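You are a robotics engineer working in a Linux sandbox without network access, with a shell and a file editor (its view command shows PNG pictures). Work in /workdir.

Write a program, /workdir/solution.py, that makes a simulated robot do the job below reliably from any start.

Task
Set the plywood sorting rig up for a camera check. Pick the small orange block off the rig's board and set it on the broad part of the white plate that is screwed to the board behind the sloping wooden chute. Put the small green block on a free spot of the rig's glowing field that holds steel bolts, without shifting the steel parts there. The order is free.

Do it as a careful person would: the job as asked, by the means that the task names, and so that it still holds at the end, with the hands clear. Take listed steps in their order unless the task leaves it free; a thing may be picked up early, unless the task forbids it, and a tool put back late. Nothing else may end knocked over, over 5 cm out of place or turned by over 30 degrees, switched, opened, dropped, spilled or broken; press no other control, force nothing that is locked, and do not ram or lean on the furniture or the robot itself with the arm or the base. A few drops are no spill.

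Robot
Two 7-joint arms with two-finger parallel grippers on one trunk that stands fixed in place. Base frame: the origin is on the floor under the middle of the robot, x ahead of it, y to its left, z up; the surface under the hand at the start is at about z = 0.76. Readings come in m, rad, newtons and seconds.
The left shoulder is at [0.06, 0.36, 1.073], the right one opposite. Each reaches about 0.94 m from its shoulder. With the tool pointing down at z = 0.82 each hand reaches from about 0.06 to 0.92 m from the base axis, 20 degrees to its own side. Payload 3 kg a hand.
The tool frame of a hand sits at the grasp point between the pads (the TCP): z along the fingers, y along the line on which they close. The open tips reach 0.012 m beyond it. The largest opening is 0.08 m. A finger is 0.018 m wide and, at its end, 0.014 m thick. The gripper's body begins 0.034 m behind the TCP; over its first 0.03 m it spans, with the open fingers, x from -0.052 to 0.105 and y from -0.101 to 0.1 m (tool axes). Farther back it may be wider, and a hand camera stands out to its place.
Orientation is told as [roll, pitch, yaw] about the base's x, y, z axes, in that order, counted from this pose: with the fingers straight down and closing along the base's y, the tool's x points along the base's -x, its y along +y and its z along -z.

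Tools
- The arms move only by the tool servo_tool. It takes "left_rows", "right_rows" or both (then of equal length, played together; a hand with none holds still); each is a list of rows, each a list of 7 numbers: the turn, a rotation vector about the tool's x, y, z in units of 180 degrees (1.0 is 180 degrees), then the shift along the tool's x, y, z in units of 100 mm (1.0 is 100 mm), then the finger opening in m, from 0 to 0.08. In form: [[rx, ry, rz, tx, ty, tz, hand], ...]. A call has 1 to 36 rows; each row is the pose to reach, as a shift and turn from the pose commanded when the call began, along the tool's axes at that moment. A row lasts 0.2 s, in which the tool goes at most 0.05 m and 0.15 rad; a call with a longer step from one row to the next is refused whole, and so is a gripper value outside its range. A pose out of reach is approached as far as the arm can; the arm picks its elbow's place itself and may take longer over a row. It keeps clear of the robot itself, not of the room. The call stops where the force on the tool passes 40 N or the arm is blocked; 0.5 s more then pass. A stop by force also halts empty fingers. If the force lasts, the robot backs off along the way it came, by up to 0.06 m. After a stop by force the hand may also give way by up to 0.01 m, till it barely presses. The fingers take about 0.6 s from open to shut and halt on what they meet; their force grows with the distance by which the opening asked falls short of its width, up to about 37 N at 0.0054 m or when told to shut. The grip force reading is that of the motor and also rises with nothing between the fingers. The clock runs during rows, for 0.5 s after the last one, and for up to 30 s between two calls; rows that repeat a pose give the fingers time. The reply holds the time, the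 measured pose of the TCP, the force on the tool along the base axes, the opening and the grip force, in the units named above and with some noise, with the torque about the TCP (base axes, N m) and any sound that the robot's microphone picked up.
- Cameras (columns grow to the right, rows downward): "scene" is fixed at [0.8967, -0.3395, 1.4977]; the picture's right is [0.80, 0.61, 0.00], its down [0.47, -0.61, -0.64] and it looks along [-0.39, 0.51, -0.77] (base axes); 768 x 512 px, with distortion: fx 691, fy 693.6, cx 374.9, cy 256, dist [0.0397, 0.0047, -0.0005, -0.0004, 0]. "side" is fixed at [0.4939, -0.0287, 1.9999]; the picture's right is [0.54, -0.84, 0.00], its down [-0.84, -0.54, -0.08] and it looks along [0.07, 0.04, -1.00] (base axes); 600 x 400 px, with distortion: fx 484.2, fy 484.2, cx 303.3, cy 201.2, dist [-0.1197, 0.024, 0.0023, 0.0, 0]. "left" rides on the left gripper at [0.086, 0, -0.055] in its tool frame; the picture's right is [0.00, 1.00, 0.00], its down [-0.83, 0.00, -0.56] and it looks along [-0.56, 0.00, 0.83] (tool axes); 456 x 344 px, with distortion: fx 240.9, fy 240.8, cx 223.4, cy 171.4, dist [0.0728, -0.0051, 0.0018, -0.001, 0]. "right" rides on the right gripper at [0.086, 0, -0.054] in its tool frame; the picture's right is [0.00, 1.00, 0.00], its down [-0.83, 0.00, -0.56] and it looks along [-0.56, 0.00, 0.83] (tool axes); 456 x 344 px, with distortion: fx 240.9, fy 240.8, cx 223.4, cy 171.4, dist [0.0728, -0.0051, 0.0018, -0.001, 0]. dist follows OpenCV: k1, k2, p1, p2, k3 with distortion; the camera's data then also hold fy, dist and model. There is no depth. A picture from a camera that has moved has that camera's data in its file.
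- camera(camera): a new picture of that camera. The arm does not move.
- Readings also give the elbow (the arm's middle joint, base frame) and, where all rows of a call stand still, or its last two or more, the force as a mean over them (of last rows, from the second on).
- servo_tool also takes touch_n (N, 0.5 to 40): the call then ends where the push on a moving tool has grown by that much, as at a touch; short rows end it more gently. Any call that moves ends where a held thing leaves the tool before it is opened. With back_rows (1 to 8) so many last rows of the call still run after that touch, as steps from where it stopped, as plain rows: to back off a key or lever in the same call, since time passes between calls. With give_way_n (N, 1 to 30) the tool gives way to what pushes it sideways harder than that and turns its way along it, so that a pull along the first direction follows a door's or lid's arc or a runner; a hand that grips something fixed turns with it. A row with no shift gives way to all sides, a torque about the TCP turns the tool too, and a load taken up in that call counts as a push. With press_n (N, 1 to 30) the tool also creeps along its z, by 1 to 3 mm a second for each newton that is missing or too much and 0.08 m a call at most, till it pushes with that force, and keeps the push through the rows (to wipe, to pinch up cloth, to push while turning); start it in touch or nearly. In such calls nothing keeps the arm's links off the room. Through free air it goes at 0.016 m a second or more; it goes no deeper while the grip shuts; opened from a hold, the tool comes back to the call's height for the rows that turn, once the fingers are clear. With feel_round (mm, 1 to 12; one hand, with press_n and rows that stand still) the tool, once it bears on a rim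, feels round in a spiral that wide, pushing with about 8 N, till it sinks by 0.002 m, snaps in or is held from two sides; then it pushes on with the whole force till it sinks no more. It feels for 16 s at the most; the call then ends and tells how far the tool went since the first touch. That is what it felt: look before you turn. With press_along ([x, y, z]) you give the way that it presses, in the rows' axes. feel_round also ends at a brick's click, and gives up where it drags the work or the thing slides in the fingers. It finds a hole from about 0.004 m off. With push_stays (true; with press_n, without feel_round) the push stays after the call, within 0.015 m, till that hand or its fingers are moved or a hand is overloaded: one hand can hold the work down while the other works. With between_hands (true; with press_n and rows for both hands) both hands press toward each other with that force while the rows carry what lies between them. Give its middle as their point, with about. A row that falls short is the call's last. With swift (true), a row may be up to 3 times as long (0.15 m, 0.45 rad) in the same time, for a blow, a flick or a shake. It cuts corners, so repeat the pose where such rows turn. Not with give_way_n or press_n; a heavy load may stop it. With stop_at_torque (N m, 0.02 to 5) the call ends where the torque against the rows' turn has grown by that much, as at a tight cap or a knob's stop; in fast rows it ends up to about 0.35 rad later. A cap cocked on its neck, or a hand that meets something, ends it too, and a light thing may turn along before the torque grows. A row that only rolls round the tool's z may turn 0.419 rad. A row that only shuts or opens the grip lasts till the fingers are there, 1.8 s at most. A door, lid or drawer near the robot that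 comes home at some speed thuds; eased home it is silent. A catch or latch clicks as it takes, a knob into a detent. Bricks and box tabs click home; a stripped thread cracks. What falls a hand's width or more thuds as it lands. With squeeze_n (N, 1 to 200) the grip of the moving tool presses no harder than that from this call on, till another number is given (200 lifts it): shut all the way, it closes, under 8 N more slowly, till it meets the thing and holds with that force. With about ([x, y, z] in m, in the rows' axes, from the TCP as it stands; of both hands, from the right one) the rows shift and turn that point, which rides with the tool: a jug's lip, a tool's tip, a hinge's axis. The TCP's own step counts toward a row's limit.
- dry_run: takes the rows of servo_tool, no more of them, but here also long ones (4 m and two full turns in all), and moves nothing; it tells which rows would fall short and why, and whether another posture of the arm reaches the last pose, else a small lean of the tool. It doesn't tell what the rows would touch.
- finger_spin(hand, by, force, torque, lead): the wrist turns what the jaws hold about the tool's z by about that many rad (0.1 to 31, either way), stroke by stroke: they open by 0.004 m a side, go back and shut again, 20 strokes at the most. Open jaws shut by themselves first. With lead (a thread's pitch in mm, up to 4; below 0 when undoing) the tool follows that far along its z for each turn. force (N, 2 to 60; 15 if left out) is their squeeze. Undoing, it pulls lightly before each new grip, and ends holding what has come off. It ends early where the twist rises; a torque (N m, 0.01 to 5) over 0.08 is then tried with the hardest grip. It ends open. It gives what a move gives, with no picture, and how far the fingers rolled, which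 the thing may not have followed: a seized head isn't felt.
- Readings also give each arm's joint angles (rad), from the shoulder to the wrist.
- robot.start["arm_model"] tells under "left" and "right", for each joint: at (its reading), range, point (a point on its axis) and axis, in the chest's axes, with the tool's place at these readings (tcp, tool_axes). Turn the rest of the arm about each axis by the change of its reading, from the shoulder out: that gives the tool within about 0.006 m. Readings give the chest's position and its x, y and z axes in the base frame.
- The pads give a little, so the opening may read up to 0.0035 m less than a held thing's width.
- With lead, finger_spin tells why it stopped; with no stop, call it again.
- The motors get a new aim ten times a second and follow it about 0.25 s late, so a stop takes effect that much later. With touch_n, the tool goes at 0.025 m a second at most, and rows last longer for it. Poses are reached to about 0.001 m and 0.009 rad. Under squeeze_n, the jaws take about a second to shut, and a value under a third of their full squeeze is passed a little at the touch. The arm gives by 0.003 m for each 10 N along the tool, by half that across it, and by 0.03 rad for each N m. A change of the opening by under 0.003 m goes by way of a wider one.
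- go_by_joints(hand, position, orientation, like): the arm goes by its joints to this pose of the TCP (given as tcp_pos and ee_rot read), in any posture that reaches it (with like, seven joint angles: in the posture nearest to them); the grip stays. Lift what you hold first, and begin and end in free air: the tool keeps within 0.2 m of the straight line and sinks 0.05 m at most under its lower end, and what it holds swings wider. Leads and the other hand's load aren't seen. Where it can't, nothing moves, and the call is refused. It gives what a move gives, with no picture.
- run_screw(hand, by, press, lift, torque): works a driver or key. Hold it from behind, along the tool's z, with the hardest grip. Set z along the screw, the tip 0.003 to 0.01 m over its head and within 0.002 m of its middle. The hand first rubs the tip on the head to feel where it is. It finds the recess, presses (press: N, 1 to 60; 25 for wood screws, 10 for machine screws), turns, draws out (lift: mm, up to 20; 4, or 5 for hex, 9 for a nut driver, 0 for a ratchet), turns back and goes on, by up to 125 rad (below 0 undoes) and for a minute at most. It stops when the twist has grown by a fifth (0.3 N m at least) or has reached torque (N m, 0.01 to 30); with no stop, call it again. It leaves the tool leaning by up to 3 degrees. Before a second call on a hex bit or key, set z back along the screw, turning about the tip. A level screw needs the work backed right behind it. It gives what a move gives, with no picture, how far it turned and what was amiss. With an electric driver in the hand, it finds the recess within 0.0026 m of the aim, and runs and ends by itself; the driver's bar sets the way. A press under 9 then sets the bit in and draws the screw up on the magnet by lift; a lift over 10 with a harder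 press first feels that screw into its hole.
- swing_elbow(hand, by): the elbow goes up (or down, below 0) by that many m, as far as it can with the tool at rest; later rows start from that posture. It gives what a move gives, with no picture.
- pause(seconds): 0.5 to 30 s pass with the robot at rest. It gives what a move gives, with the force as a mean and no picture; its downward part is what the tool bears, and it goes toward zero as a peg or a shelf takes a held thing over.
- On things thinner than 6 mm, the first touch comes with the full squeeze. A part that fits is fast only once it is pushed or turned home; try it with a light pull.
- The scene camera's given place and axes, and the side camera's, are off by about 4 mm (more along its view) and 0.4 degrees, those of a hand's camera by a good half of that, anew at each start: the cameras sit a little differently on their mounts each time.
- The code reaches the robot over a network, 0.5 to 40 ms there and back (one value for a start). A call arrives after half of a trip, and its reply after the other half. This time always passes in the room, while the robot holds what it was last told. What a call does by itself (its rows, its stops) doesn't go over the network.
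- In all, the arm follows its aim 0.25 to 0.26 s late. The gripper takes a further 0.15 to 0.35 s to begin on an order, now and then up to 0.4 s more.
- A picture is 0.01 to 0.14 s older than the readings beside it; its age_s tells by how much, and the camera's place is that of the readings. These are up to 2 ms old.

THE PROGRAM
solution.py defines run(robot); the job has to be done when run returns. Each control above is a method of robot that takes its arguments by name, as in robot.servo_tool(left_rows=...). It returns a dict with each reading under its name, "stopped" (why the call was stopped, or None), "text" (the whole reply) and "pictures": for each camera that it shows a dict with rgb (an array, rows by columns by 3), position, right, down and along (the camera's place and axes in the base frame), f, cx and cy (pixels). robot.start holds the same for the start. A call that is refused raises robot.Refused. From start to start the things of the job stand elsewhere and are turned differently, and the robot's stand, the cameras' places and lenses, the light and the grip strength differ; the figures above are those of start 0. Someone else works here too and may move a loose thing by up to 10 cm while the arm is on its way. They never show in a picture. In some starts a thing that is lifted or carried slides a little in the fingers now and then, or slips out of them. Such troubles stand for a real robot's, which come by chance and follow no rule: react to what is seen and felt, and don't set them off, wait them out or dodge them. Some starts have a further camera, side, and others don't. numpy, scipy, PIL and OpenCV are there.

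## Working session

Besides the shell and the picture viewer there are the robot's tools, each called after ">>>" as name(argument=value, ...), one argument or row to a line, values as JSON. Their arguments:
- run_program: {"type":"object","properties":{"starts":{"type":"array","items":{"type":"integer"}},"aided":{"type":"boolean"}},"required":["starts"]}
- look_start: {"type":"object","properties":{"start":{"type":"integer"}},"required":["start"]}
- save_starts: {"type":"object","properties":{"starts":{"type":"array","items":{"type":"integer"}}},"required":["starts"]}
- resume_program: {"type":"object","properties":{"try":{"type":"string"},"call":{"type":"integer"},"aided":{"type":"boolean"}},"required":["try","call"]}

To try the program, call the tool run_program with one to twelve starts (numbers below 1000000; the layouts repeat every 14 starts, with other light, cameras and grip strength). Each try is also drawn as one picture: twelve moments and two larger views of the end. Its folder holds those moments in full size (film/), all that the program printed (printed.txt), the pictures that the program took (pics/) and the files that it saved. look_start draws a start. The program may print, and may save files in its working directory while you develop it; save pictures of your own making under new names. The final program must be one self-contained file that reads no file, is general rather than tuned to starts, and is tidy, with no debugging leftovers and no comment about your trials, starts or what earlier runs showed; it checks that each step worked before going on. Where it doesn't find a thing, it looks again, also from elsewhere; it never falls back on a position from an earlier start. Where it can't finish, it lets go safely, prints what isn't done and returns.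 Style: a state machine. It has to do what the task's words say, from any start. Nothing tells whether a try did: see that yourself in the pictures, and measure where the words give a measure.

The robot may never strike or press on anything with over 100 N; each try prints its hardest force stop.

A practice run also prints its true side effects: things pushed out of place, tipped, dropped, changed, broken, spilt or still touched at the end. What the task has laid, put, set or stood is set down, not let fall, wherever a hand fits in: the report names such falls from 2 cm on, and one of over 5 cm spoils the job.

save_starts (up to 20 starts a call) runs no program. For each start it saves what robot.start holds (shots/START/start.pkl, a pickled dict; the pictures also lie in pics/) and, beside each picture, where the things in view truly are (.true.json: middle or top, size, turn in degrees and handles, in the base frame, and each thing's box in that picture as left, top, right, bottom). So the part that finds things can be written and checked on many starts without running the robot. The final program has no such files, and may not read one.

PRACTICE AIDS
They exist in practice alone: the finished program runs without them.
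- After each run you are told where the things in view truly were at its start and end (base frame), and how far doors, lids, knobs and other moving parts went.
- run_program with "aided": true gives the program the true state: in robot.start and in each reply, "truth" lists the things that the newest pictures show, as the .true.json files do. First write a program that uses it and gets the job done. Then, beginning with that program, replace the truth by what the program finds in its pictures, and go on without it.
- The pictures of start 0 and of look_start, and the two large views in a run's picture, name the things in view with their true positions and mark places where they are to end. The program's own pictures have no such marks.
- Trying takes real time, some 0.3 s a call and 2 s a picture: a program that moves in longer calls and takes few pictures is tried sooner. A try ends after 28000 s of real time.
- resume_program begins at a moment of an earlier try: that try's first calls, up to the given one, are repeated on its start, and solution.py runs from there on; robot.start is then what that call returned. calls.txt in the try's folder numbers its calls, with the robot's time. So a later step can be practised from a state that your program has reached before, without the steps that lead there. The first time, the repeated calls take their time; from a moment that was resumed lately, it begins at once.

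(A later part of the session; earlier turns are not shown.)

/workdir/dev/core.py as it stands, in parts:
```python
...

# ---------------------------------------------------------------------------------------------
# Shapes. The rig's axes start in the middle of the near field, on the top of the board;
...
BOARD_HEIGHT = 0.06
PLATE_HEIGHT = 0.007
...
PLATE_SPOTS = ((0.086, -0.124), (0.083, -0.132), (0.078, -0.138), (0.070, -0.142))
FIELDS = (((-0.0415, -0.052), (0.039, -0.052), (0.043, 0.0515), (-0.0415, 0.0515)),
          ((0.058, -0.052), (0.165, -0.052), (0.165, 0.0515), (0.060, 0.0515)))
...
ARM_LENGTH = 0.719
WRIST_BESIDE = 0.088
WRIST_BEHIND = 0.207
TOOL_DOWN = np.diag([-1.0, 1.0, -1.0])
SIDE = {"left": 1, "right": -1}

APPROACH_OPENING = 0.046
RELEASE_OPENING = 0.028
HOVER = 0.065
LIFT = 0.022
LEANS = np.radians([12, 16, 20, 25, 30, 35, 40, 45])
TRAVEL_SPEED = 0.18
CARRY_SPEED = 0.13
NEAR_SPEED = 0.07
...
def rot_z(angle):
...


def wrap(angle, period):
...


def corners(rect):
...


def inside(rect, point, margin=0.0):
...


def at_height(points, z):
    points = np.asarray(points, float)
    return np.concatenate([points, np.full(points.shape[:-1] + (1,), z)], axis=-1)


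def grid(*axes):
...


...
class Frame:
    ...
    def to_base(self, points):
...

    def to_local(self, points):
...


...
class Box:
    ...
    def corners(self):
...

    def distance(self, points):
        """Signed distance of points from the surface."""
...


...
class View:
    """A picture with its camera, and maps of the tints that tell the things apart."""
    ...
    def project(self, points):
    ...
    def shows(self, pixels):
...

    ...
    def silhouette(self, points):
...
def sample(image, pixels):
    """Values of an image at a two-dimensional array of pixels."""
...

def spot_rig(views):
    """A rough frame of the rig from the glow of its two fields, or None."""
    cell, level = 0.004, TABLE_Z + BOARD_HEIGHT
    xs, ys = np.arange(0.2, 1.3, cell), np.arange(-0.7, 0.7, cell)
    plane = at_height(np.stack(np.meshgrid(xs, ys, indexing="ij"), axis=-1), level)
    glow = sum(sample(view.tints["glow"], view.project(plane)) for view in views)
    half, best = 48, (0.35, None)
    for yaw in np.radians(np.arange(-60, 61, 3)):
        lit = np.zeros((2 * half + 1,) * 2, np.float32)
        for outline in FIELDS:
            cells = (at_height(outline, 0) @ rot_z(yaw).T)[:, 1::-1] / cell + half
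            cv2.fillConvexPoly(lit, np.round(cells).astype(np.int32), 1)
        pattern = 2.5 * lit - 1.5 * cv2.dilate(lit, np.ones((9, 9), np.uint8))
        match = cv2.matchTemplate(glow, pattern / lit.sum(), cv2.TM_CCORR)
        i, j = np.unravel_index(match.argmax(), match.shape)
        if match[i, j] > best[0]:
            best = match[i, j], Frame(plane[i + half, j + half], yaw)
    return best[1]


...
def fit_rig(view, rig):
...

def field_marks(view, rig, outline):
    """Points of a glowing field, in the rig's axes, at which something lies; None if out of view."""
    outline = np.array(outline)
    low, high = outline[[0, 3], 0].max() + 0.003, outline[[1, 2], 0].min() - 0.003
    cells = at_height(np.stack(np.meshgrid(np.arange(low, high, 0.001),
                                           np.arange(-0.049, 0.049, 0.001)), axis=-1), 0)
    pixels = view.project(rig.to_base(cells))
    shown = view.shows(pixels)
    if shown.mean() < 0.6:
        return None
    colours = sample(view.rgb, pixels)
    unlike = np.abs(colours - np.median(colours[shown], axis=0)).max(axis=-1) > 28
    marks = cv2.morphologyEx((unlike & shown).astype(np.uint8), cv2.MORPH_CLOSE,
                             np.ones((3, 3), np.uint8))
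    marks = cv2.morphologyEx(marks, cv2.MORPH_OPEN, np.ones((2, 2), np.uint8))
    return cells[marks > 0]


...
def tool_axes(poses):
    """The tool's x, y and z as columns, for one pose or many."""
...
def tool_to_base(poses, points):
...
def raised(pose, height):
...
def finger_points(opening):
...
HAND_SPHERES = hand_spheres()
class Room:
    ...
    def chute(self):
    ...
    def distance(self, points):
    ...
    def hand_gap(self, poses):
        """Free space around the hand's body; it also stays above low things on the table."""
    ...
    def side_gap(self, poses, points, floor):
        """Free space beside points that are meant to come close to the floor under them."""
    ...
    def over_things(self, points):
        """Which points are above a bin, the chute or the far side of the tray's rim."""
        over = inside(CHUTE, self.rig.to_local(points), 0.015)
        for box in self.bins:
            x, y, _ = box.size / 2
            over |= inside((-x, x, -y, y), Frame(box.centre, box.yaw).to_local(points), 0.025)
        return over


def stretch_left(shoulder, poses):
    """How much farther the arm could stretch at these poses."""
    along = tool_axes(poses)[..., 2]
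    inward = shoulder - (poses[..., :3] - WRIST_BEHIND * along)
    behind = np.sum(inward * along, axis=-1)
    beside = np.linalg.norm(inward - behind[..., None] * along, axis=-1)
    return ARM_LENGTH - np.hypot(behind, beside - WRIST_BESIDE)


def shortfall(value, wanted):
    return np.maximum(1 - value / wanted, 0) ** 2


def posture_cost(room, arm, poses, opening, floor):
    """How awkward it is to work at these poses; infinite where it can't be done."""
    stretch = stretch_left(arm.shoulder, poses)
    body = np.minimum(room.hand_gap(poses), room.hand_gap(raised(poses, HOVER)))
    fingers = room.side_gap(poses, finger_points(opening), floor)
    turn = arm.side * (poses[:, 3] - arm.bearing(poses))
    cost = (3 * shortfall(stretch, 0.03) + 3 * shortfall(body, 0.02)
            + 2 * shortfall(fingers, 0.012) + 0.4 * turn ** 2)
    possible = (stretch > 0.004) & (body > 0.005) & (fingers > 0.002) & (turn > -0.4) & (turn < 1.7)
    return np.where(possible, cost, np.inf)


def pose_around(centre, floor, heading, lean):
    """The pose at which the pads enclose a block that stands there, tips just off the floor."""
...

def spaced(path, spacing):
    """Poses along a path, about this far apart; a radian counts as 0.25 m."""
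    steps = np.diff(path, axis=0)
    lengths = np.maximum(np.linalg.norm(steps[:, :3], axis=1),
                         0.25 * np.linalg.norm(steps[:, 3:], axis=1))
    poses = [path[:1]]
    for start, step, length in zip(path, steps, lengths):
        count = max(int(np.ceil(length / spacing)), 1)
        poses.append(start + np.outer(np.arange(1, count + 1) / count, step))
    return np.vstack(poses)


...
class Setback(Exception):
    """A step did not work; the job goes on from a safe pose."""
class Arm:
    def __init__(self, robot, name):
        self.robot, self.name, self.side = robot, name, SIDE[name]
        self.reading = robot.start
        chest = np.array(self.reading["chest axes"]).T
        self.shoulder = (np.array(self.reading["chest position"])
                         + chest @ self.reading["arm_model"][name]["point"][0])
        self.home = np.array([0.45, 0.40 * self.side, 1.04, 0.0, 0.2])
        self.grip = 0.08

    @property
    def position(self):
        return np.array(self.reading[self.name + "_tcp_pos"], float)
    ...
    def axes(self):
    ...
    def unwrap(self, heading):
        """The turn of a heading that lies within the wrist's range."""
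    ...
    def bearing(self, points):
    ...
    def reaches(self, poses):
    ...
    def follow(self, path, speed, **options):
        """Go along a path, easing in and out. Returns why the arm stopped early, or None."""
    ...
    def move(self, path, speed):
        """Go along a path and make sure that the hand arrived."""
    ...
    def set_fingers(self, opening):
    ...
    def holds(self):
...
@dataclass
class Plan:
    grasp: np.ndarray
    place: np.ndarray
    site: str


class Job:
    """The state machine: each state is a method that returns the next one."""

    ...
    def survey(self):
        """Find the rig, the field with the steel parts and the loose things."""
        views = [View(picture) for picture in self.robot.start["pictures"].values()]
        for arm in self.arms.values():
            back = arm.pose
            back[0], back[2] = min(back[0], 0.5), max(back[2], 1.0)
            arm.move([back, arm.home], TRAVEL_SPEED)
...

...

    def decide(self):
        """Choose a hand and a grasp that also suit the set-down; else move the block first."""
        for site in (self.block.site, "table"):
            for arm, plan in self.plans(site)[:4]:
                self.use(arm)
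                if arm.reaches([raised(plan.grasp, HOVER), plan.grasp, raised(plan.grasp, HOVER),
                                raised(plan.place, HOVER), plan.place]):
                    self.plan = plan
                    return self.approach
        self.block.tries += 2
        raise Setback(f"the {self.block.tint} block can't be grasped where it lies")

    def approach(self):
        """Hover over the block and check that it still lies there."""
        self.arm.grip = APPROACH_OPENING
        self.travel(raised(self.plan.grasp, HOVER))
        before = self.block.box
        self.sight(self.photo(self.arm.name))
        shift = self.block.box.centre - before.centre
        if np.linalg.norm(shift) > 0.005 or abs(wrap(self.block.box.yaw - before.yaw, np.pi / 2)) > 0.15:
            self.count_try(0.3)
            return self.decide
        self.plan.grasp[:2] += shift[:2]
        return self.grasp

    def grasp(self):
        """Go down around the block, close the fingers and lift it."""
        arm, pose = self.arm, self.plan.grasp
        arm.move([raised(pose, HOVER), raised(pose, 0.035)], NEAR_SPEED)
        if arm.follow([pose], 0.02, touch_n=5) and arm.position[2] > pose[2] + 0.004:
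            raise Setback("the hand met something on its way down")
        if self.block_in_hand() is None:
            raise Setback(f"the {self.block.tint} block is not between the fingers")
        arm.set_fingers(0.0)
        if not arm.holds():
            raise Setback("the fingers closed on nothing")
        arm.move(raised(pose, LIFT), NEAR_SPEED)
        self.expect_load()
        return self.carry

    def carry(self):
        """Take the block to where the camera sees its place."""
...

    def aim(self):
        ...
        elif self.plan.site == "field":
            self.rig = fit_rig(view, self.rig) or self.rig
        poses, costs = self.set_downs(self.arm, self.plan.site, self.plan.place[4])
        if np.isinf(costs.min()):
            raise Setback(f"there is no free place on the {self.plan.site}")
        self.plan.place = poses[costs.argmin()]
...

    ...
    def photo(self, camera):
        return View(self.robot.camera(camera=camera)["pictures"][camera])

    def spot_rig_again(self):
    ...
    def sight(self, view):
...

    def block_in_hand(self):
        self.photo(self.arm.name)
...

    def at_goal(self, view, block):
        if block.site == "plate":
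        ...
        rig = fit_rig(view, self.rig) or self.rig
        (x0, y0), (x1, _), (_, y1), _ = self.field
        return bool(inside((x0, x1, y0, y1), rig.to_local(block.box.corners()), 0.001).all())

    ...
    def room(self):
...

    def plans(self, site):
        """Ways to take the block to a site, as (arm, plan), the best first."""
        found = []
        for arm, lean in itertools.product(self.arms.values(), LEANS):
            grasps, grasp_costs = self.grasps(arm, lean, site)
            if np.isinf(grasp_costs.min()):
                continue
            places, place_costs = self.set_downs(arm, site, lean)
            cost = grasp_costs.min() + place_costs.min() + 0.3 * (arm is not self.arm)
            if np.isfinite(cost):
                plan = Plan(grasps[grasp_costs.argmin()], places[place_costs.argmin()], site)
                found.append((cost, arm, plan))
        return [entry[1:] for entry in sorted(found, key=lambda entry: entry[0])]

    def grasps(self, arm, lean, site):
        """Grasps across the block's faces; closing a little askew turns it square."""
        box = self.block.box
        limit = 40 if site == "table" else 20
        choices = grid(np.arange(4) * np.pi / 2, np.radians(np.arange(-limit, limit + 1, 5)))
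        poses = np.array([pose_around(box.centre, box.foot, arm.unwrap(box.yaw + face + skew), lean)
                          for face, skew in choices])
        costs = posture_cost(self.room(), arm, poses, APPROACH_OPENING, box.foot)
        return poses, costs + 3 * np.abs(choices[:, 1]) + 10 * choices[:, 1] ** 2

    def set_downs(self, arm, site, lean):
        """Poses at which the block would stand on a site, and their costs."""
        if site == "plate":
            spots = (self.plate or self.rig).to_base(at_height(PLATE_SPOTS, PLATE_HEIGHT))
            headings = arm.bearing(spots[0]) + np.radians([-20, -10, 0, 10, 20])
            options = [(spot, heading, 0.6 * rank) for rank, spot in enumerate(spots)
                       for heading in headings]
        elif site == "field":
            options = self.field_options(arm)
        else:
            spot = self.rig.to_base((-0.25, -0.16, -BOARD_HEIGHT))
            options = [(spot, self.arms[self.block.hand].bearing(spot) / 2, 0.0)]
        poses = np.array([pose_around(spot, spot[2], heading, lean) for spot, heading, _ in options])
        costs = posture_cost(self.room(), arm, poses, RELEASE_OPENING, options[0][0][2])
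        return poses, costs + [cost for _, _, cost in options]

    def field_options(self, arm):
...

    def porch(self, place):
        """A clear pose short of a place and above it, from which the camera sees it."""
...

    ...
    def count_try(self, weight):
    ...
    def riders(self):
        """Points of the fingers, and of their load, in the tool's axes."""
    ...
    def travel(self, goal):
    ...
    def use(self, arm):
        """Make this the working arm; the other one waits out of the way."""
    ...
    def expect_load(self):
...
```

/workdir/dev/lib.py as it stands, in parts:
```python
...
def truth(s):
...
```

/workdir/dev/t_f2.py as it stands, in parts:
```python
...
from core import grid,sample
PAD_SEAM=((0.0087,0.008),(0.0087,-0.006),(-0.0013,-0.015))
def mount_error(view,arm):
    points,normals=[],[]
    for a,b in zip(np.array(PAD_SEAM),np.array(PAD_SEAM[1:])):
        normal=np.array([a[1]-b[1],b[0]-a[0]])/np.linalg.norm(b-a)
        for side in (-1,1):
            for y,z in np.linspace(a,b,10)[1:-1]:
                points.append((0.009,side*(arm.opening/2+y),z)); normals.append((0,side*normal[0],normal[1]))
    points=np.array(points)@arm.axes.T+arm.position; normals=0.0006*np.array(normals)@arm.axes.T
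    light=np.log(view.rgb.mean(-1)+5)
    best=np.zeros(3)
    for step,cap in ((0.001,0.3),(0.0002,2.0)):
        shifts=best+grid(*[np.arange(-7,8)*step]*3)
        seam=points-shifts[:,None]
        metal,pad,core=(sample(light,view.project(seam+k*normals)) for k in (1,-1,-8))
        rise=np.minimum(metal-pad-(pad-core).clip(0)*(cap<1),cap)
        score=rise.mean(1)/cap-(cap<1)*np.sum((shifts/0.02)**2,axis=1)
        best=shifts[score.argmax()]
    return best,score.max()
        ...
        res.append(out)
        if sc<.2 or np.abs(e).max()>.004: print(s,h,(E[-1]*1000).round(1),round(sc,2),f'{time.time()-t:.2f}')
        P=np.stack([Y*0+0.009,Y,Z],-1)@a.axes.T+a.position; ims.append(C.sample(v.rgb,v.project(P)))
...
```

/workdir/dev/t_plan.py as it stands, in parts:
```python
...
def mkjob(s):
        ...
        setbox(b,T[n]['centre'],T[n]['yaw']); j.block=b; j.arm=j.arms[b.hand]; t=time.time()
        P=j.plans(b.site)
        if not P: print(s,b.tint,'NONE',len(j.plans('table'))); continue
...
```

```bash
cd /workdir/dev && python3 - <<'E'
s=open('t_f2.py').read()
a=s.index("PAD_SEAM=");b=s.index("class R")
s=s[:a]+'''def mount_error(view,arm):
    y,z=grid(np.arange(0.0012,0.0128,0.001),np.arange(-0.0095,0.0085,0.001)).T
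    below=np.maximum(-0.006-z,0)
    metal=y>0.0087-below
    light=np.log(view.rgb.mean(-1)+5)
    pattern=(metal-metal.mean())/metal.std()
    best=np.zeros(3)
    for step,count in ((0.001,7),(0.00025,4)):
        shifts=best+grid(*[np.arange(-count,count+1)*step]*3)
        score=0
        for side in (-1,1):
            face=np.column_stack([0*y+0.009,side*(arm.opening/2+y),z])@arm.axes.T+arm.position
            seen=sample(light,view.project(face-shifts[:,None]))
            score=score+seen@pattern/len(pattern)/(seen.std(axis=1)+0.02)/2
        best=shifts[score.argmax()]
    return best,score.max()
'''+s[b:]
s=s.replace("if sc<.2 or","if sc<.75 or")
open('t_f3.py','w').write(s)
E
python3 t_f3.py
```

```text
2 right [ 3.  -4.2 -3.8] 0.93 0.32
10 left [ 1.2 -1.8 -4.2] 0.87 0.27
12 right [-6.  -0.5  2.3] 0.93 0.33
19 left [ 1.8  0.2 -8. ] 0.84 0.46
21 left [ 4.2  0.2 -4.2] 0.89 0.27
21 right [ 1.5  1.2 -6. ] 0.93 0.27
24 left [ 0.   1.8 -5.2] 0.89 0.25
32 right [-6.8 -0.5 -0.5] 0.93 0.33
33 left [-4.2  0.8  2.8] 0.93 0.28
[-0.77558076  0.26482337 -0.91544118] [2.1768485  1.53589555 2.19985389]
n [[34 34 38 38]
 [34 34 39 39]]
mean [[ 0.07 -0.96 -0.21 -0.43]
 [ 2.18 -0.79  1.12 -0.42]]
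std [[3.2  1.86 2.31 2.42]
 [2.13 0.86 1.22 1.84]]
```

View /tmp/o.png

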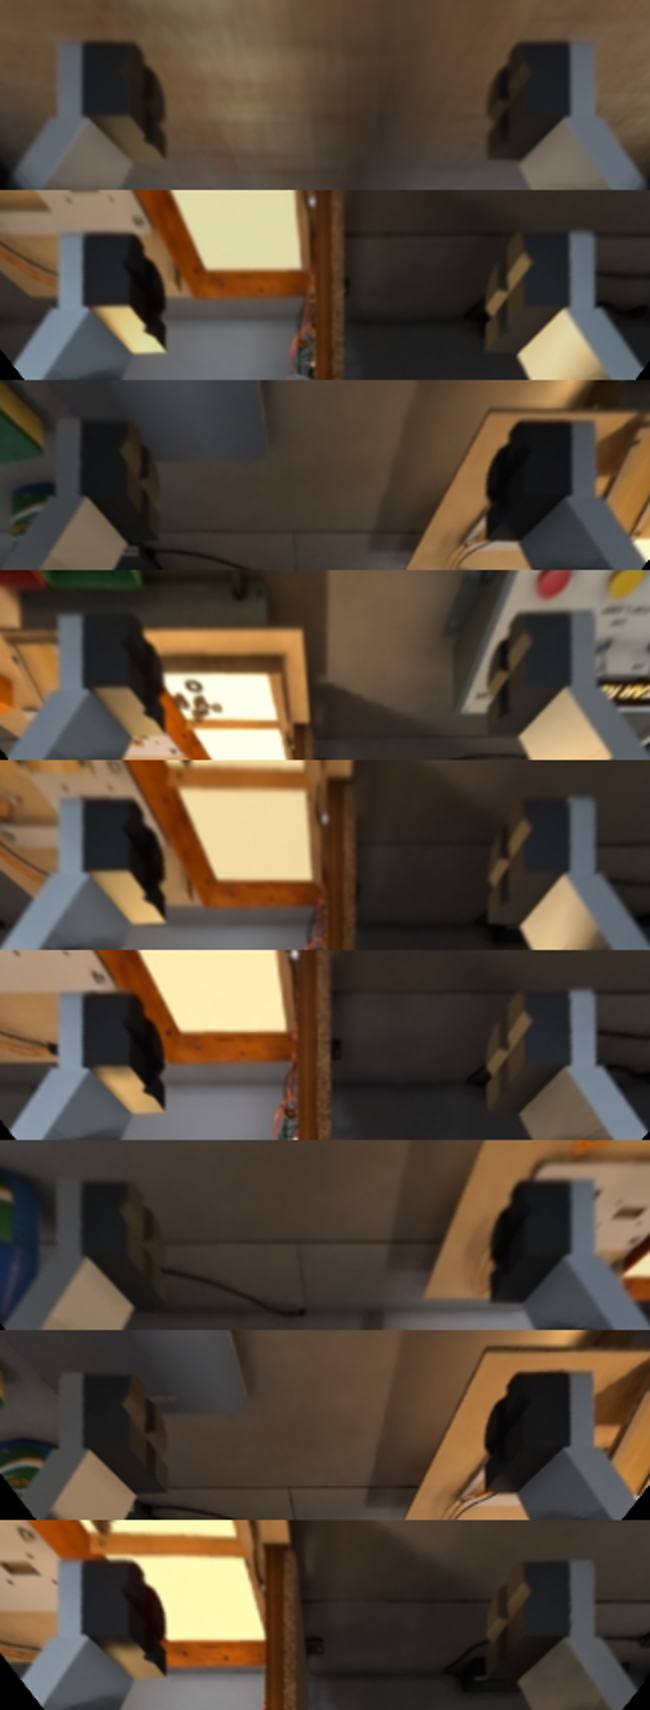

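```bash
cd /workdir/dev && cat > t_g3.py <<'E'
from t_plan import *
names=['board','plate','loom','rimN','rimR','rimL','rimF','div','stop','prop','tower','elec','cabL','cabU','beam','lamp','chute']+['bin']*8
for s in (5,6):
  j,rg=mkjob(s); j.block=j.blocks[1]; rm=j.room(); a=j.arms['left']; t=truth(s)['green test block']
  def worst(p):
    c=C.tool_to_base(p[None],C.HAND_SPHERES[:,:3])[0]
    D=np.array([b.distance(c)-C.HAND_SPHERES[:,3] for b in rm.boxes]); i,k=np.unravel_index(D.argmin(),D.shape)
    return D.min(),names[i]
  leans=(0,10,15,20,25,30)
  print(s,t['yaw'],j.rig.to_local(t['centre']),'bearing',np.degrees(a.bearing(np.array(t['centre'])))); print('     ',''.join(f'{l:>24}' for l in leans))
  for h in range(-50,71,10):
    out=''
    skew=C.wrap(h-t['yaw'],90); w=.022*(np.cos(np.radians(skew))+abs(np.sin(np.radians(skew))))
    for l in leans:
        p=C.pose_around(t['centre'],.76,np.radians(h),np.radians(l)); ww=worst(p)
        out+=f"{ww[0]*1000:5.0f} {ww[1]:5} {rm.hand_gap(p[None])[0]*1000:3.0f} f{rm.side_gap(p[None],C.finger_points(w+.008),.76)[0]*1000:3.0f} s{C.stretch_left(a.shoulder,p)*1000:3.0f}"
    print(f'{h:4} {skew:4.0f}',out)
E
python3 t_g3.py
```

```text
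5 64.0 [-0.114 -0.229 -0.049] bearing -36.35460112675534
                             0                      10                      15                      20                      25                      30
 -50  -24   -13 chute -13 f -5 s 48  -16 chute -16 f -2 s 80  -15 chute -15 f -0 s 93  -15 board -15 f  2 s105  -17 board -17 f  1 s116  -19 board -19 f  1 s124
 -40  -14   -11 board -11 f -0 s 48  -12 board -12 f  3 s 80  -14 chute -14 f  2 s 94  -13 board -13 f  1 s107  -11 board -11 f  1 s117   -9 board  -9 f  0 s126
 -30   -4   -13 chute -13 f  3 s 48   -9 chute  -9 f  2 s 80   -8 board  -8 f  1 s 94   -7 board  -7 f  1 s107   -8 board  -8 f  1 s117   -8 board  -8 f  0 s125
 -20    6   -11 board -11 f  2 s 48   -8 board  -8 f  1 s 79   -4 board  -4 f  1 s 93   -1 board  -1 f  0 s105    3 board   3 f  0 s115    1 bin     1 f -0 s123
 -10   16    -2 board  -2 f  0 s 48    7 board   7 f -0 s 77   11 board  11 f -0 s 90   15 board  12 f -0 s101   12 bin     6 f -1 s111    9 bin     1 f -1 s119
   0   26    -2 board  -2 f  0 s 48   15 board  15 f  0 s 74   19 bin    16 f  0 s 86   17 bin    12 f  0 s 96   15 bin     6 f  0 s105   13 bin     1 f  0 s112
  10   36    -2 board  -2 f -1 s 48   15 board  15 f  1 s 71   19 bin    16 f  1 s 80   17 bin    12 f  1 s 89   15 bin     6 f  1 s 96   13 bin     1 f  2 s103
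  20  -44    -2 board  -2 f -1 s 48    6 board   6 f  2 s 66   10 board  10 f  2 s 74   14 board  12 f  2 s 80   15 bin     6 f  1 s 86   13 bin     1 f  1 s 91
  30  -34   -10 board -10 f  0 s 48   -3 board  -3 f  2 s 61    1 board   1 f  3 s 66    5 board   5 f  2 s 71    9 board   6 f  2 s 74   13 bin     1 f  2 s 77
  40  -24   -21 prop  -21 f -1 s 48  -12 chute -12 f  3 s 55   -7 board  -7 f  5 s 58   -4 board  -4 f  4 s 60   -0 board  -0 f  4 s 61    4 board   1 f  4 s 61
  50  -14   -28 chute -28 f -4 s 48  -15 chute -15 f -1 s 50   -8 board  -8 f  1 s 49   -7 board  -7 f  3 s 48   -8 board  -8 f  2 s 47   -6 board  -6 f  2 s 45
  60   -4   -25 chute -25 f -6 s 48   -9 board  -9 f -3 s 44   -8 board  -8 f -2 s 40   -7 board  -7 f -1 s 37   -8 board  -8 f  1 s 32   -8 board  -8 f  2 s 27
  70    6   -14 chute -14 f -8 s 48  -12 board -12 f -6 s 38  -12 board -12 f -5 s 32   -9 board  -9 f -4 s 25   -8 board  -8 f -3 s 18   -8 board  -8 f -2 s 10
6 -41.0 [-0.113 -0.231 -0.049] bearing -41.78256929522443
                             0                      10                      15                      20                      25                      30
 -50   -9   -12 chute -12 f -5 s 54  -16 chute -16 f -1 s 85  -15 chute -15 f  0 s 99  -15 chute -15 f  2 s112  -17 board -17 f  2 s122  -19 board -19 f  2 s130
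 -40    1   -11 board -11 f  0 s 54  -12 board -12 f  4 s 86  -14 chute -14 f  5 s100  -14 board -14 f  5 s112  -12 board -12 f  4 s123  -10 board -10 f  4 s131
 -30   11   -13 chute -13 f  4 s 54  -10 chute -10 f  3 s 85   -8 board  -8 f  2 s 99   -7 board  -7 f  2 s111   -8 board  -8 f  2 s121   -8 board  -8 f  1 s130
 -20   21   -11 board -11 f  2 s 54   -8 board  -8 f  1 s 83   -5 board  -5 f  1 s 97   -2 board  -2 f  0 s108    2 board   2 f  0 s118    2 bin     1 f -0 s126
 -10   31    -2 board  -2 f  1 s 54    6 board   6 f  0 s 81   10 board  10 f  0 s 93   14 board  12 f  0 s104   14 bin     6 f -0 s113   11 bin     1 f -0 s121
   0   41    -2 board  -2 f  1 s 54   15 board  15 f  1 s 78   19 bin    16 f  1 s 88   17 bin    12 f  1 s 97   15 bin     6 f  1 s106   13 bin     1 f  1 s112
  10  -39    -2 board  -2 f  1 s 54   15 board  15 f  2 s 73   19 bin    16 f  3 s 82   17 bin    12 f  3 s 90   15 bin     6 f  3 s 96   13 bin     1 f  3 s102
  20  -29    -2 board  -2 f  1 s 54    6 board   6 f  3 s 69   10 board  10 f  4 s 75   14 board  12 f  4 s 80   15 bin     6 f  4 s 85   13 bin     1 f  4 s 89
  30  -19    -9 board  -9 f  3 s 54   -3 board  -3 f  5 s 63    1 board   1 f  6 s 67    5 board   5 f  6 s 70    9 board   6 f  5 s 72   13 bin     1 f  5 s 74
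  40   -9   -19 prop  -19 f -1 s 54  -10 chute -10 f  3 s 58   -8 board  -8 f  5 s 59   -4 board  -4 f  5 s 59   -0 board  -0 f  4 s 59    4 board   1 f  4 s 58
  50    1   -27 chute -27 f -4 s 54  -15 chute -15 f -0 s 52   -8 board  -8 f  1 s 50   -7 board  -7 f  3 s 47   -8 board  -8 f  3 s 44   -5 board  -5 f  3 s 40
  60   11   -25 chute -25 f -8 s 54   -8 board  -8 f -5 s 46   -8 board  -8 f -4 s 41   -7 board  -7 f -3 s 35   -8 board  -8 f -1 s 29   -8 board  -8 f  0 s 23
  70   21   -15 chute -15 f-11 s 54  -12 board -12 f -9 s 40  -10 board -10 f -8 s 32   -7 board  -7 f -7 s 24   -8 board  -8 f -6 s 15   -8 board  -8 f -5 s  6
```

```bash
cd /workdir/dev && cp core.py core_v0.py && python3 - <<'E'
s=open('core.py').read()
def rep(a,b,n=1):
    global s
    assert s.count(a)==n,(s.count(a),a)
    s=s.replace(a,b)
def between(a,b,new):
    global s
    i=s.index(a); j=s.index(b,i); s=s[:i]+new+s[j:]

rep("""APPROACH_OPENING = 0.046
RELEASE_OPENING = 0.028
HOVER = 0.065
LIFT = 0.022
LEANS = np.radians([12, 16, 20, 25, 30, 35, 40, 45])
""","""APPROACH_OPENINGS = (0.046, 0.040, 0.034)
RELEASE_OPENING = 0.029
HOVER = 0.06
LIFT = 0.03
LEANS = np.radians([16, 20, 25, 30, 35, 40])
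""")
rep("""FIELDS = (""","""TABLE_SPOTS = ((-0.24, -0.24), (-0.25, -0.16), (-0.19, -0.30), (-0.26, -0.08))
FIELDS = (""")

rep('''def spot_rig(views):''','''def mount_error(view, arm):
    """How far a hand's camera sits from its stated place, in the tool's axes.

    It is read from where the dark pads and the light metal of the hand's own fingers show.
    """
    y, z = grid(np.arange(0.0012, 0.0128, 0.001), np.arange(-0.0086, 0.0094, 0.001)).T
    metal = y > 0.0087 + np.minimum(z + 0.0051, 0)
    pattern = (metal - metal.mean()) / metal.std() / len(metal)
    faces = [np.column_stack([0 * y + 0.0098, side * (arm.opening / 2 + y), z]) for side in (-1, 1)]
    light, best = np.log(view.rgb.mean(axis=-1) + 5), np.zeros(3)
    for step, count in ((0.001, 8), (0.00025, 4)):
        shifts = best + grid(*[np.arange(-count, count + 1) * step] * 3)
        seen = [sample(light, view.project((face - shifts[:, None]) @ arm.axes.T + arm.position))
                for face in faces]
        match = np.mean([each @ pattern / (each.std(axis=1) + 0.02) for each in seen], axis=0)
        best = shifts[match.argmax()]
    return best if match.max() > 0.7 else np.zeros(3)


def spot_rig(views):''')

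between('def field_marks(','# ----------','''def field_marks(view, rig, outline, hidden=None):
    """Points of a glowing field, in the rig's axes, at which something lies; None if out of view."""
    x0, x1, y0, y1 = field_rect(outline)
    cells = at_height(np.stack(np.meshgrid(np.arange(x0 + 0.003, x1 - 0.003, 0.001),
                                           np.arange(y0 + 0.003, y1 - 0.003, 0.001)), axis=-1), 0)
    pixels = view.project(rig.to_base(cells))
    shown = view.shows(pixels)
    if hidden is not None:
        shown &= sample(hidden, pixels) == 0
    if shown.mean() < 0.6:
        return None
    colours = sample(view.rgb, pixels)
    unlike = np.abs(colours - np.median(colours[shown], axis=0)).max(axis=-1) > 28
    marks = cv2.morphologyEx((unlike & shown).astype(np.uint8), cv2.MORPH_CLOSE,
                             np.ones((3, 3), np.uint8))
    marks = cv2.morphologyEx(marks, cv2.MORPH_OPEN, np.ones((3, 3), np.uint8))
    return cells[marks > 0]


''')
rep('''def at_height(''','''def field_rect(outline):
    (x0, y0), (x1, _), (_, y1), _ = outline
    return x0, x1, y0, y1


def at_height(''')
rep('''"""Which points are above a bin, the chute or the far side of the tray's rim."""''','''"""Which points are above a bin or the chute."""''')

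between('def stretch_left(','def shortfall','''def wrist_places(shoulder, poses):
    along = tool_axes(poses)[..., 2]
    on_axis = poses[..., :3] - WRIST_BEHIND * along
    inward = shoulder - on_axis
    beside = inward - np.sum(inward * along, axis=-1, keepdims=True) * along
    return on_axis + WRIST_BESIDE * beside / np.linalg.norm(beside, axis=-1, keepdims=True)


def stretch_left(shoulder, poses):
    """How much farther the arm could stretch at these poses."""
    return ARM_LENGTH - np.linalg.norm(wrist_places(shoulder, poses) - shoulder, axis=-1)


''')
between('def posture_cost(','def spaced','''def posture_cost(room, arm, poses, rise):
    """How awkward it is to work at these poses and rise from them; infinite where it can't be done."""
    stretch = stretch_left(arm.shoulder, poses)
    turn = arm.side * (poses[:, 3] - arm.bearing(poses))
    usable = (stretch > 0.004) & (turn > -0.4) & (turn < 1.7)
    body = np.zeros(len(poses))
    if usable.any():
        near = poses[usable]
        body[usable] = np.min([room.hand_gap(near), room.hand_gap(raised(near, rise)),
                               room.distance(wrist_places(arm.shoulder, near)) - WRIST_RADIUS], axis=0)
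    cost = 3 * shortfall(stretch, 0.03) + 4 * shortfall(body, 0.02) + 0.4 * turn ** 2
    return np.where(body > 0.005, cost, np.inf)


def finger_cost(room, poses, opening, floor):
    """How tight it is beside the fingers at these poses; infinite where they don't fit."""
    gap = room.side_gap(poses, finger_points(opening), floor)
    return np.where(gap > 0.002, 3 * shortfall(gap, 0.01), np.inf)


def pose_around(centre, floor, heading, lean):
    """The pose at which the pads enclose a block that stands there, tips just off the floor."""
    height = 0.012 * np.cos(lean) + 0.009 * np.sin(lean) + 0.003
    back = 0.003 * np.sin(lean)
    return np.array([centre[0] - back * np.cos(heading), centre[1] - back * np.sin(heading),
                     floor + height, heading, lean])


''')
rep("WRIST_BEHIND = 0.207\n","WRIST_BEHIND = 0.207\nWRIST_RADIUS = 0.06\n")

rep('''        self.grip = 0.08

    @property''','''        self.grip = 0.08
        self.camera_shift = mount_error(View(robot.start["pictures"][name]), self)

    @property''')
rep('''class Plan:
    grasp: np.ndarray
    place: np.ndarray
    site: str
''','''class Plan:
    arm: Arm
    grasp: np.ndarray
    opening: float
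    place: np.ndarray
    site: str
    cost: float
''')
rep('''        views = [View(picture) for picture in self.robot.start["pictures"].values()]
''','''        views = [self.view_of(*entry) for entry in self.robot.start["pictures"].items()]
''')
between('    def decide(self):','    def grasp(self):','''    def decide(self):
        """Choose a hand and a grasp that also suit the set-down; or move the block aside first."""
        plans = self.plans(self.block.site) + self.plans("table")
        for plan in sorted(plans, key=lambda plan: plan.cost)[:8]:
            self.use(plan.arm)
            if plan.arm.reaches([raised(plan.grasp, HOVER), plan.grasp, raised(plan.grasp, HOVER),
                                 raised(plan.place, HOVER), plan.place]):
                self.plan = plan
                return self.approach
        self.block.tries += 2
        raise Setback(f"the {self.block.tint} block can't be grasped where it lies")

    def approach(self):
        """Hover over the block and check that it still lies there."""
        self.arm.grip = 0.07
        self.travel(raised(self.plan.grasp, HOVER))
        before = self.block.box
        self.sight(self.photo(self.arm.name))
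        shift = self.block.box.centre - before.centre
        turn = wrap(self.block.box.yaw - before.yaw, np.pi / 2)
        if np.linalg.norm(shift) > 0.005 or abs(turn) > 0.15:
            self.count_try(0.3)
            return self.decide
        self.plan.grasp[:2] += shift[:2]
        return self.grasp

''')
between('    def grasp(self):','    def carry(self):','''    def grasp(self):
        """Go down around the block, close the fingers and lift it."""
        arm, pose = self.arm, self.plan.grasp
        arm.grip = self.plan.opening
        arm.move([raised(pose, HOVER), raised(pose, 0.035)], NEAR_SPEED)
        if arm.follow([pose], 0.02, touch_n=5) and arm.position[2] > pose[2] + 0.004:
            raise Setback("the hand met something on its way down")
        self.photo(arm.name)
        arm.set_fingers(0.0)
        if not arm.holds():
            raise Setback("the fingers closed on nothing")
        arm.move(raised(pose, LIFT), NEAR_SPEED)
        self.expect_load()
        return self.carry

''')
rep('''            self.rig = fit_rig(view, self.rig) or self.rig
        poses, costs''','''            self.rig = fit_rig(view, self.rig) or self.rig
            marks = field_marks(view, self.rig, self.field, self.hidden_by_hand(view))
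            self.marks = self.marks if marks is None else np.vstack([self.marks, marks])
        poses, costs''')
rep('''        return View(self.robot.camera(camera=camera)["pictures"][camera])
''','''        return self.view_of(camera, self.robot.camera(camera=camera)["pictures"][camera])

    def view_of(self, camera, picture):
        view = View(picture)
        if camera in self.arms:
            view.origin += self.arms[camera].axes @ self.arms[camera].camera_shift
        return view

    def hidden_by_hand(self, view):
        """The part of a hand's own picture that its fingers and their load cover."""
        points = tool_to_base(self.arm.pose[None], self.riders())[0]
        return cv2.dilate(view.silhouette(points).astype(np.uint8), np.ones((25, 25), np.uint8))
''')
between('    def block_in_hand','    def at_goal','')
rep('''        (x0, y0), (x1, _), (_, y1), _ = self.field
        return bool(inside((x0, x1, y0, y1), rig.to_local(block.box.corners()), 0.001).all())''','''        return bool(inside(field_rect(self.field), rig.to_local(block.box.corners()), 0.001).all())''')
between('    def plans(self, site):','    def porch(','''    def plans(self, site):
        """Ways to take the block to a site."""
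        found = []
        for arm, lean in itertools.product(self.arms.values(), LEANS):
            places, place_costs = self.set_downs(arm, site, lean)
            if np.isinf(place_costs.min()):
                continue
            cost, grasp, opening = self.best_grasp(arm, lean, makeshift=site == "table")
            cost += place_costs.min() + 1.5 * (arm.name != self.block.hand) + 3 * (site == "table")
            if np.isfinite(cost):
                found.append(Plan(arm, grasp, opening, places[place_costs.argmin()], site, cost))
        return found

    def best_grasp(self, arm, lean, makeshift):
        """Cost, pose and opening of a grasp. A makeshift one may be shallow or well askew."""
        box, room = self.block.box, self.room()
        limit, rises = (45, (0.0, 0.005)) if makeshift else (20, (0.0,))
        face, skew, rise = grid(np.arange(4) * np.pi / 2, np.radians(np.arange(-limit, limit + 1, 5)),
                                rises).T
        poses = np.array([pose_around(box.centre, box.foot + up, arm.unwrap(box.yaw + turn), lean)
                          for turn, up in zip(face + skew, rise)])
        width = np.abs(np.sin(face + skew)) * box.size[0] + np.abs(np.cos(face + skew)) * box.size[1]
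        posture = posture_cost(room, arm, poses, HOVER) + 3 * np.abs(skew) + 100 * rise
        options = []
        for opening in APPROACH_OPENINGS:
            slack = (opening - width) / 2
            costs = (posture + finger_cost(room, poses, opening, box.foot)
                     + np.where(slack > 0.003, 3 * shortfall(slack, 0.01), np.inf))
            options.append((costs.min(), poses[costs.argmin()], opening))
        return min(options, key=lambda option: option[0])

    def set_downs(self, arm, site, lean):
        """Poses at which the block would stand on a site, and their costs."""
        options = {"plate": self.plate_options, "field": self.field_options,
                   "table": self.table_options}[site](arm)
        spots, headings, costs = (np.array(column) for column in zip(*options))
        poses = np.array([pose_around(spot, spot[2], heading, lean)
                          for spot, heading in zip(spots, headings)])
        room = self.room()
        return poses, (costs + posture_cost(room, arm, poses, LIFT)
                       + finger_cost(room, poses, RELEASE_OPENING, spots[0, 2]))

    def plate_options(self, arm):
        """Spots, headings and costs on the broad part of the plate."""
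        spots = (self.plate or self.rig).to_base(at_height(PLATE_SPOTS, PLATE_HEIGHT))
        return [(spot, arm.bearing(spot) + turn, 0.6 * rank) for rank, spot in enumerate(spots)
                for turn in np.radians([-20, -10, 0, 10, 20])]

    def table_options(self, arm):
        """Spots on the bare table, with a heading that suits the block's own hand."""
        spots = self.rig.to_base(at_height(TABLE_SPOTS, -BOARD_HEIGHT))
        taken = self.room().over_things(spots)
        return [(spot, self.arms[self.block.hand].bearing(spot) / 2, np.inf if busy else 0.2 * rank)
                for rank, (spot, busy) in enumerate(zip(spots, taken))]

    def field_options(self, arm):
        """Across the field, the spots at which block and fingers are clearest of parts and rim."""
        x0, x1, y0, y1 = field_rect(self.field)
        size = np.array([0.024, RELEASE_OPENING + 0.028, 1.0])
        options = []
        for turn, x in grid(np.radians(np.arange(-35, -9, 5)), np.arange(x0 + 0.02, x1 - 0.02, 0.005)):
            spots = grid([x], np.arange(y0 + 0.02, y1 - 0.02, 0.0015), [0])
            footprint = Box(np.zeros(3), rot_z(turn), size)
            parts = footprint.distance(self.marks[::5] - spots[:, None]).min(axis=1)
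            ends = footprint.corners()[:, :2] + spots[:, None, :2]
            rim = np.minimum(ends - (x0, y0), (x1, y1) - ends).min(axis=(1, 2)) + 0.003
            costs = np.where(parts > 0.002, 4 * shortfall(parts, 0.012) + 2 * shortfall(rim, 0.01), np.inf)
            options.append((self.rig.to_base(spots[costs.argmin()]), self.rig.yaw + turn, costs.min()))
        return options

''')
open('core.py','w').write(s)
s=open('t_plan.py').read()
i=s.index("        P=j.plans(b.site)")
s=s[:i]+'''        P=sorted(j.plans(b.site)+j.plans('table'),key=lambda p:p.cost); dt=time.time()-t
        if not P: print(s,b.tint,'NONE'); continue
        p=P[0]; a=p.arm; rm=j.room(); two=np.array([p.grasp,p.place])
        print(s,b.tint,a.name,p.site,f'{p.cost:.1f}',len(P),'h/l',np.degrees(p.grasp[3:]).round(),'z',(p.grasp[2]-b.box.foot).round(3),'op',p.opening,'skew',round(C.wrap(np.degrees(p.grasp[3])-T[n]['yaw'],90)),'place',(j.rig.to_local(p.place[:3])*1000)[:2].round(),np.degrees(p.place[3]).round(),'gap',(rm.hand_gap(two)*1000).round(),'f',(rm.side_gap(two[:1],C.finger_points(p.opening),b.box.foot)*1000).round(),'str',(1000*C.stretch_left(a.shoulder,two)).round(),f'{dt:.1f}s')
        b.box=None
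'''
open('t_plan.py','w').write(s)
E
python3 t_plan.py
```

```text
Frame(origin=array([0.780452  , 0.14445617, 0.82      ]), yaw=np.float64(-0.002224210585806142)) 895
0 orange right plate 0.1 16 h/l [28. 25.] z 0.018 op 0.046 skew 0 place [  85. -125.] 27.0 gap [17. 20.] f [10.] str [175.  37.] 0.8s
0 green left field 1.6 11 h/l [-4. 16.] z 0.017 op 0.046 skew 0 place [-12.  18.] -25.0 gap [15. 13.] f [14.] str [112. 170.] 1.5s
1 orange right plate 2.2 12 h/l [28. 35.] z 0.018 op 0.046 skew 0 place [  84. -125.] 25.0 gap [21.  9.] f [9.] str [148.  12.] 0.6s
1 green left field 2.1 9 h/l [29. 16.] z 0.017 op 0.046 skew 0 place [-12.  18.] -25.0 gap [15. 13.] f [40.] str [ 68. 122.] 1.4s
2 orange right plate 2.2 12 h/l [28. 35.] z 0.018 op 0.046 skew 0 place [  84. -125.] 25.0 gap [21.  9.] f [9.] str [148.  13.] 0.6s
2 green left field 2.2 9 h/l [-20.  16.] z 0.017 op 0.046 skew 10 place [-12.  18.] -25.0 gap [14. 13.] f [29.] str [ 84. 122.] 1.4s
3 orange right plate 0.4 16 h/l [28. 30.] z 0.018 op 0.046 skew 0 place [  85. -125.] 20.0 gap [19. 15.] f [10.] str [164.  24.] 0.7s
3 green left field 1.6 9 h/l [-3. 16.] z 0.017 op 0.046 skew 0 place [-12.  18.] -25.0 gap [15. 13.] f [11.] str [148. 182.] 1.6s
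4 orange right plate 2.2 12 h/l [28. 35.] z 0.018 op 0.046 skew 0 place [  84. -125.] 25.0 gap [21.  9.] f [9.] str [148.  12.] 0.6s
4 green left field 3.3 9 h/l [-17.  20.] z 0.017 op 0.046 skew 20 place [-12.  18.] -30.0 gap [ 9. 16.] f [17.] str [ 66. 131.] 1.5s
5 orange right plate 2.2 12 h/l [28. 35.] z 0.018 op 0.046 skew 0 place [  84. -125.] 25.0 gap [21.  9.] f [9.] str [148.  12.] 0.7s
5 green left table 8.1 6 h/l [-11.  16.] z 0.022 op 0.034 skew 15 place [-241. -240.] -22.0 gap [11. 15.] f [3.] str [ 93. 181.] 1.4s
6 orange right plate 0.1 16 h/l [28. 25.] z 0.018 op 0.046 skew 0 place [  85. -125.] 24.0 gap [17. 22.] f [10.] str [194.  58.] 1.0s
6 green left field 5.8 10 h/l [34. 25.] z 0.018 op 0.04 skew -15 place [-13.  18.] -30.0 gap [ 5. 19.] f [4.] str [ 67. 176.] 1.8s
7 orange right plate 2.2 12 h/l [28. 35.] z 0.018 op 0.046 skew 0 place [  84. -125.] 25.0 gap [21.  9.] f [9.] str [148.  12.] 0.7s
7 green left field 1.5 9 h/l [-48.  16.] z 0.017 op 0.046 skew 0 place [-12.  18.] -25.0 gap [15. 13.] f [34.] str [128. 122.] 1.6s
8 orange right plate 0.4 16 h/l [28. 30.] z 0.018 op 0.046 skew 0 place [  85. -125.] 20.0 gap [19. 15.] f [10.] str [164.  23.] 0.9s
8 green left field 2.5 9 h/l [ 9. 16.] z 0.017 op 0.034 skew 0 place [-12.  18.] -25.0 gap [15. 13.] f [7.] str [194. 182.] 1.8s
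9 orange right plate 0.1 16 h/l [28. 25.] z 0.018 op 0.046 skew 0 place [  85. -125.] 24.0 gap [17. 22.] f [10.] str [194.  59.] 1.0s
9 green left field 1.9 12 h/l [15. 16.] z 0.017 op 0.046 skew 0 place [-12.  18.] -25.0 gap [15. 13.] f [19.] str [109. 154.] 2.1s
10 orange right plate 0.1 16 h/l [28. 25.] z 0.018 op 0.046 skew 0 place [  85. -125.] 27.0 gap [17. 20.] f [10.] str [175.  37.] 0.8s
10 green left field 1.7 11 h/l [-5. 16.] z 0.017 op 0.046 skew 0 place [-12.  18.] -25.0 gap [15. 13.] f [40.] str [139. 169.] 1.5s
11 orange right plate 0.1 16 h/l [28. 25.] z 0.018 op 0.046 skew 0 place [  85. -125.] 27.0 gap [17. 20.] f [10.] str [175.  37.] 0.8s
11 green left field 2.2 11 h/l [36. 16.] z 0.017 op 0.046 skew 0 place [-12.  18.] -25.0 gap [15. 13.] f [43.] str [ 53. 169.] 1.6s
12 orange right plate 0.4 16 h/l [28. 30.] z 0.018 op 0.046 skew 0 place [  85. -125.] 20.0 gap [19. 15.] f [10.] str [163.  23.] 0.7s
12 green left field 1.5 9 h/l [-28.  16.] z 0.017 op 0.046 skew 0 place [-12.  18.] -25.0 gap [15. 13.] f [45.] str [140. 181.] 1.4s
13 orange right plate 0.1 16 h/l [28. 25.] z 0.018 op 0.046 skew 0 place [  85. -125.] 27.0 gap [17. 20.] f [10.] str [175.  37.] 0.7s
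13 green left field 2.4 11 h/l [27. 16.] z 0.017 op 0.04 skew 0 place [-12.  18.] -25.0 gap [15. 13.] f [7.] str [135. 169.] 1.4s
```

```bash
cd /workdir && sed -i 's/ + 3 \* (site == "table")/ + 2 * (site == "table")/' dev/core.py && cat dev/core.py dev/wrap.py > solution.py
```

```text
(no output)
```

>>> run_program(
  starts=[0],
  aided=true,
)

```text
start 0: the program ran to its end; ended at 335 s after 225 calls; force stops 0; side effects: none; picture: runs/004_start0/film.png
truly, at the start (base frame, m): small orange block middle [0.702, -0.068, 0.833], turned -62.0 degrees; white seat plate top [0.81, 0.023, 0.827], turned -90.0 degrees; green test block middle [0.62, -0.106, 0.771], turned 176.0 degrees; near light field top [0.73, 0.143, 0.82], turned -90.0 degrees; flat camera cable middle [0.834, 0.18, 1.052], its own corners [[0.83, 0.217, 0.971], [0.801, 0.159, 1.154], [0.785, 0.159, 1.154], [0.83, 0.212, 0.986]], 55% lying open; small washer middle [0.715, 0.119, 0.821], turned -90.0 degrees; flat digital scale middle [0.65, -0.39, 0.769], turned -90.0 degrees; short hex bolt middle [0.737, 0.121, 0.826], turned 104.0 degrees; red reject tray middle [0.594, -0.012, 0.774], turned -90.0 degrees; large washer middle [0.56, 0.28, 0.765], turned -90.0 degrees; small hex nut middle [0.747, 0.133, 0.823], turned -55.0 degrees; short hex bolt middle [0.734, 0.101, 0.826], turned 103.0 degrees; grey console cable middle [0.635, 0.266, 0.765]; undersize washer middle [0.519, 0.278, 0.765], turned -90.0 degrees; short hex bolt middle [0.752, 0.115, 0.826], turned -160.0 degrees; plywood sorting rig middle [0.81, 0.052, 0.975], turned -90.0 degrees
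truly, at the end (base frame, m): small orange block middle [0.82, 0.021, 0.84], turned -63.0 degrees; white seat plate top [0.81, 0.023, 0.827], turned -90.0 degrees; green test block middle [0.492, -0.096, 0.771], turned 156.0 degrees; near light field top [0.73, 0.143, 0.82], turned -90.0 degrees; thin hex bolt middle [0.516, 0.358, 0.768], turned -12.0 degrees; flat digital scale tare button middle [0.564, -0.445, 0.779], slid to -0.0 (shut 0.0, open 0.002); black hex nut middle [0.52, 0.317, 0.767], turned -70.0 degrees; long hex bolt middle [0.56, 0.36, 0.769], turned 10.0 degrees; clear lot key middle [0.625, 0.419, 0.804], slid to -0.0 (shut 0.0, open 0.004); blue goods tray middle [0.54, 0.32, 0.771], turned -90.0 degrees; add to lot key middle [0.625, 0.473, 0.804], slid to -0.0 (shut 0.0, open 0.004); pen middle [0.525, 0.5, 0.765], turned -94.0 degrees; undersize washer middle [0.519, 0.278, 0.765], turned -90.0 degrees; large washer middle [0.56, 0.28, 0.765], turned -90.0 degrees; measure key middle [0.625, 0.527, 0.804], slid to -0.0 (shut 0.0, open 0.004); top lamp switch middle [0.675, 0.492, 0.832], turned to 22.0 degrees (shut -22.0, open 22.0)
truly, parts that move: clear lot key slides from 0 (shut) to 4 (open) mm: -0 at the start, -0 to -0 on the way, -0 at the end; add to lot key slides from 0 (shut) to 4 (open) mm: -0 at the start, -0 to -0 on the way, -0 at the end; top lamp switch turns from -22 (shut) to 22 (open) degrees: 22 at the start, 22 to 22 on the way, 22 at the end; flat digital scale tare button slides from 0 (shut) to 2 (open) mm: -0 at the start, -0 to -0 on the way, -0 at the end; measure key slides from 0 (shut) to 4 (open) mm: -0 at the start, -0 to -0 on the way, -0 at the end; field knob turns from -35 (shut) to 35 (open) degrees: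 -35 at the start, -35 to -35 on the way, -35 at the end
4911, -0.0981, 0.7769] op=0.0462 F=[-0.2, 0.6, -0.1] q=[1.05, 0.68, -0.22, 2.06, 0.01, 0.17, -2.66]  
   [214] camera {'camera': 'left'} [('small orange', [0.82, 0.021, 0.84], -63.0, 0), ('green test b', [0.492, -0.097, 0.771], 157.0, 0)]
   [215] 318.1 left n=3 tcp=[0.491, -0.0979, 0.7767] op=0.0217 F=[-0.3, -0.5, -0.6] q=[1.04, 0.68, -0.21, 2.06, 0.01, 0.17, -2.67]  
   [216] 319.6 left n=5 tcp=[0.4921, -0.0974, 0.8077] op=0.0217 F=[-0.2, -0.4, 0.1] q=[1.04, 0.6, -0.21, 2.08, -0.01, 0.22, -2.67]  
      cpu 0.0
>> carry green
   [217] 320.9 left n=4 tcp=[0.4569, -0.0821, 0.8115] op=0.0217 F=[-0.3, 0.1, -0.6] q=[1.13, 0.53, -0.27, 2.21, 0.02, 0.17, -2.65]  
      cpu 0.0
>> aim green
   [218] camera {'camera': 'left'} [('small orange', [0.82, 0.021, 0.84], -63.0, 0), ('green test b', [0.457, -0.082, 0.806], 156.0, 0)]
   [219] 322.5 left n=4 tcp=[0.4913, -0.0958, 0.8067] op=0.0217 F=[0.7, 0.5, 0.0] q=[1.07, 0.6, -0.24, 2.09, 0.01, 0.22, -2.67]  
      plan left table [ 0.4917 -0.0971  0.777 ] [-24.  16.] [-0.2408 -0.2397 -0.043 ] [-23.  16.] plate Frame(origin=array([0.73084264, 0.14346575, 0.82      ]), yaw=np.float64(0.00046912187800824507)) rig Frame(origin=array([0.73151012, 0.14317062, 0.82      ]), yaw=np.float64(-0.0009097338345094578))
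      cpu 0.0
>> set_down green
   [220] 326.8 left n=21 tcp=[0.4912, -0.0965, 0.7765] op=0.0217 F=[-0.2, -0.6, 0.3] q=[1.04, 0.68, -0.22, 2.06, 0.01, 0.17, -2.66] stopped in row 19 (left hand): the force on the tool changed by as much as was asked; the commanded pose now lies on the row's line, as far along as the tool got 
   [221] 327.9 left n=3 tcp=[0.4908, -0.097, 0.7766] op=0.0286 F=[0.4, -0.1, 0.6] q=[1.03, 0.67, -0.2, 2.06, 0.01, 0.17, -2.67]  
   [222] 329.4 left n=5 tcp=[0.4902, -0.0958, 0.815] op=0.0286 F=[0.9, 0.0, 0.4] q=[1.05, 0.58, -0.22, 2.1, -0.02, 0.23, -2.66]  
      cpu 0.0
>> check green
   [223] 331.5 left n=8 tcp=[0.4781, -0.0826, 0.9016] op=0.08 F=[-0.7, 0.2, 0.7] q=[0.84, 0.36, -0.06, 2.36, -0.2, -0.18, -2.96]  
   [224] camera {'camera': 'left'} [('small orange', [0.82, 0.021, 0.84], -63.0, 0), ('green test b', [0.492, -0.096, 0.771], 156.0, 0)]
      box [ 0.4922 -0.0961  0.771 ] 66.3 [0.022 0.022 0.022] False
      cpu 0.1
>> choose green
      cpu 0.0
>> finish None
   [225] 335.4 left n=16 tcp=[0.4489, 0.4006, 1.0372] op=0.08 F=[0.7, 0.2, 0.4] q=[0.5, -0.66, -0.63, 2.74, -0.49, 0.81, -2.89]  
The orange block is on the plate.
Not done: the green block is not on the field.
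      cpu 0.1
```

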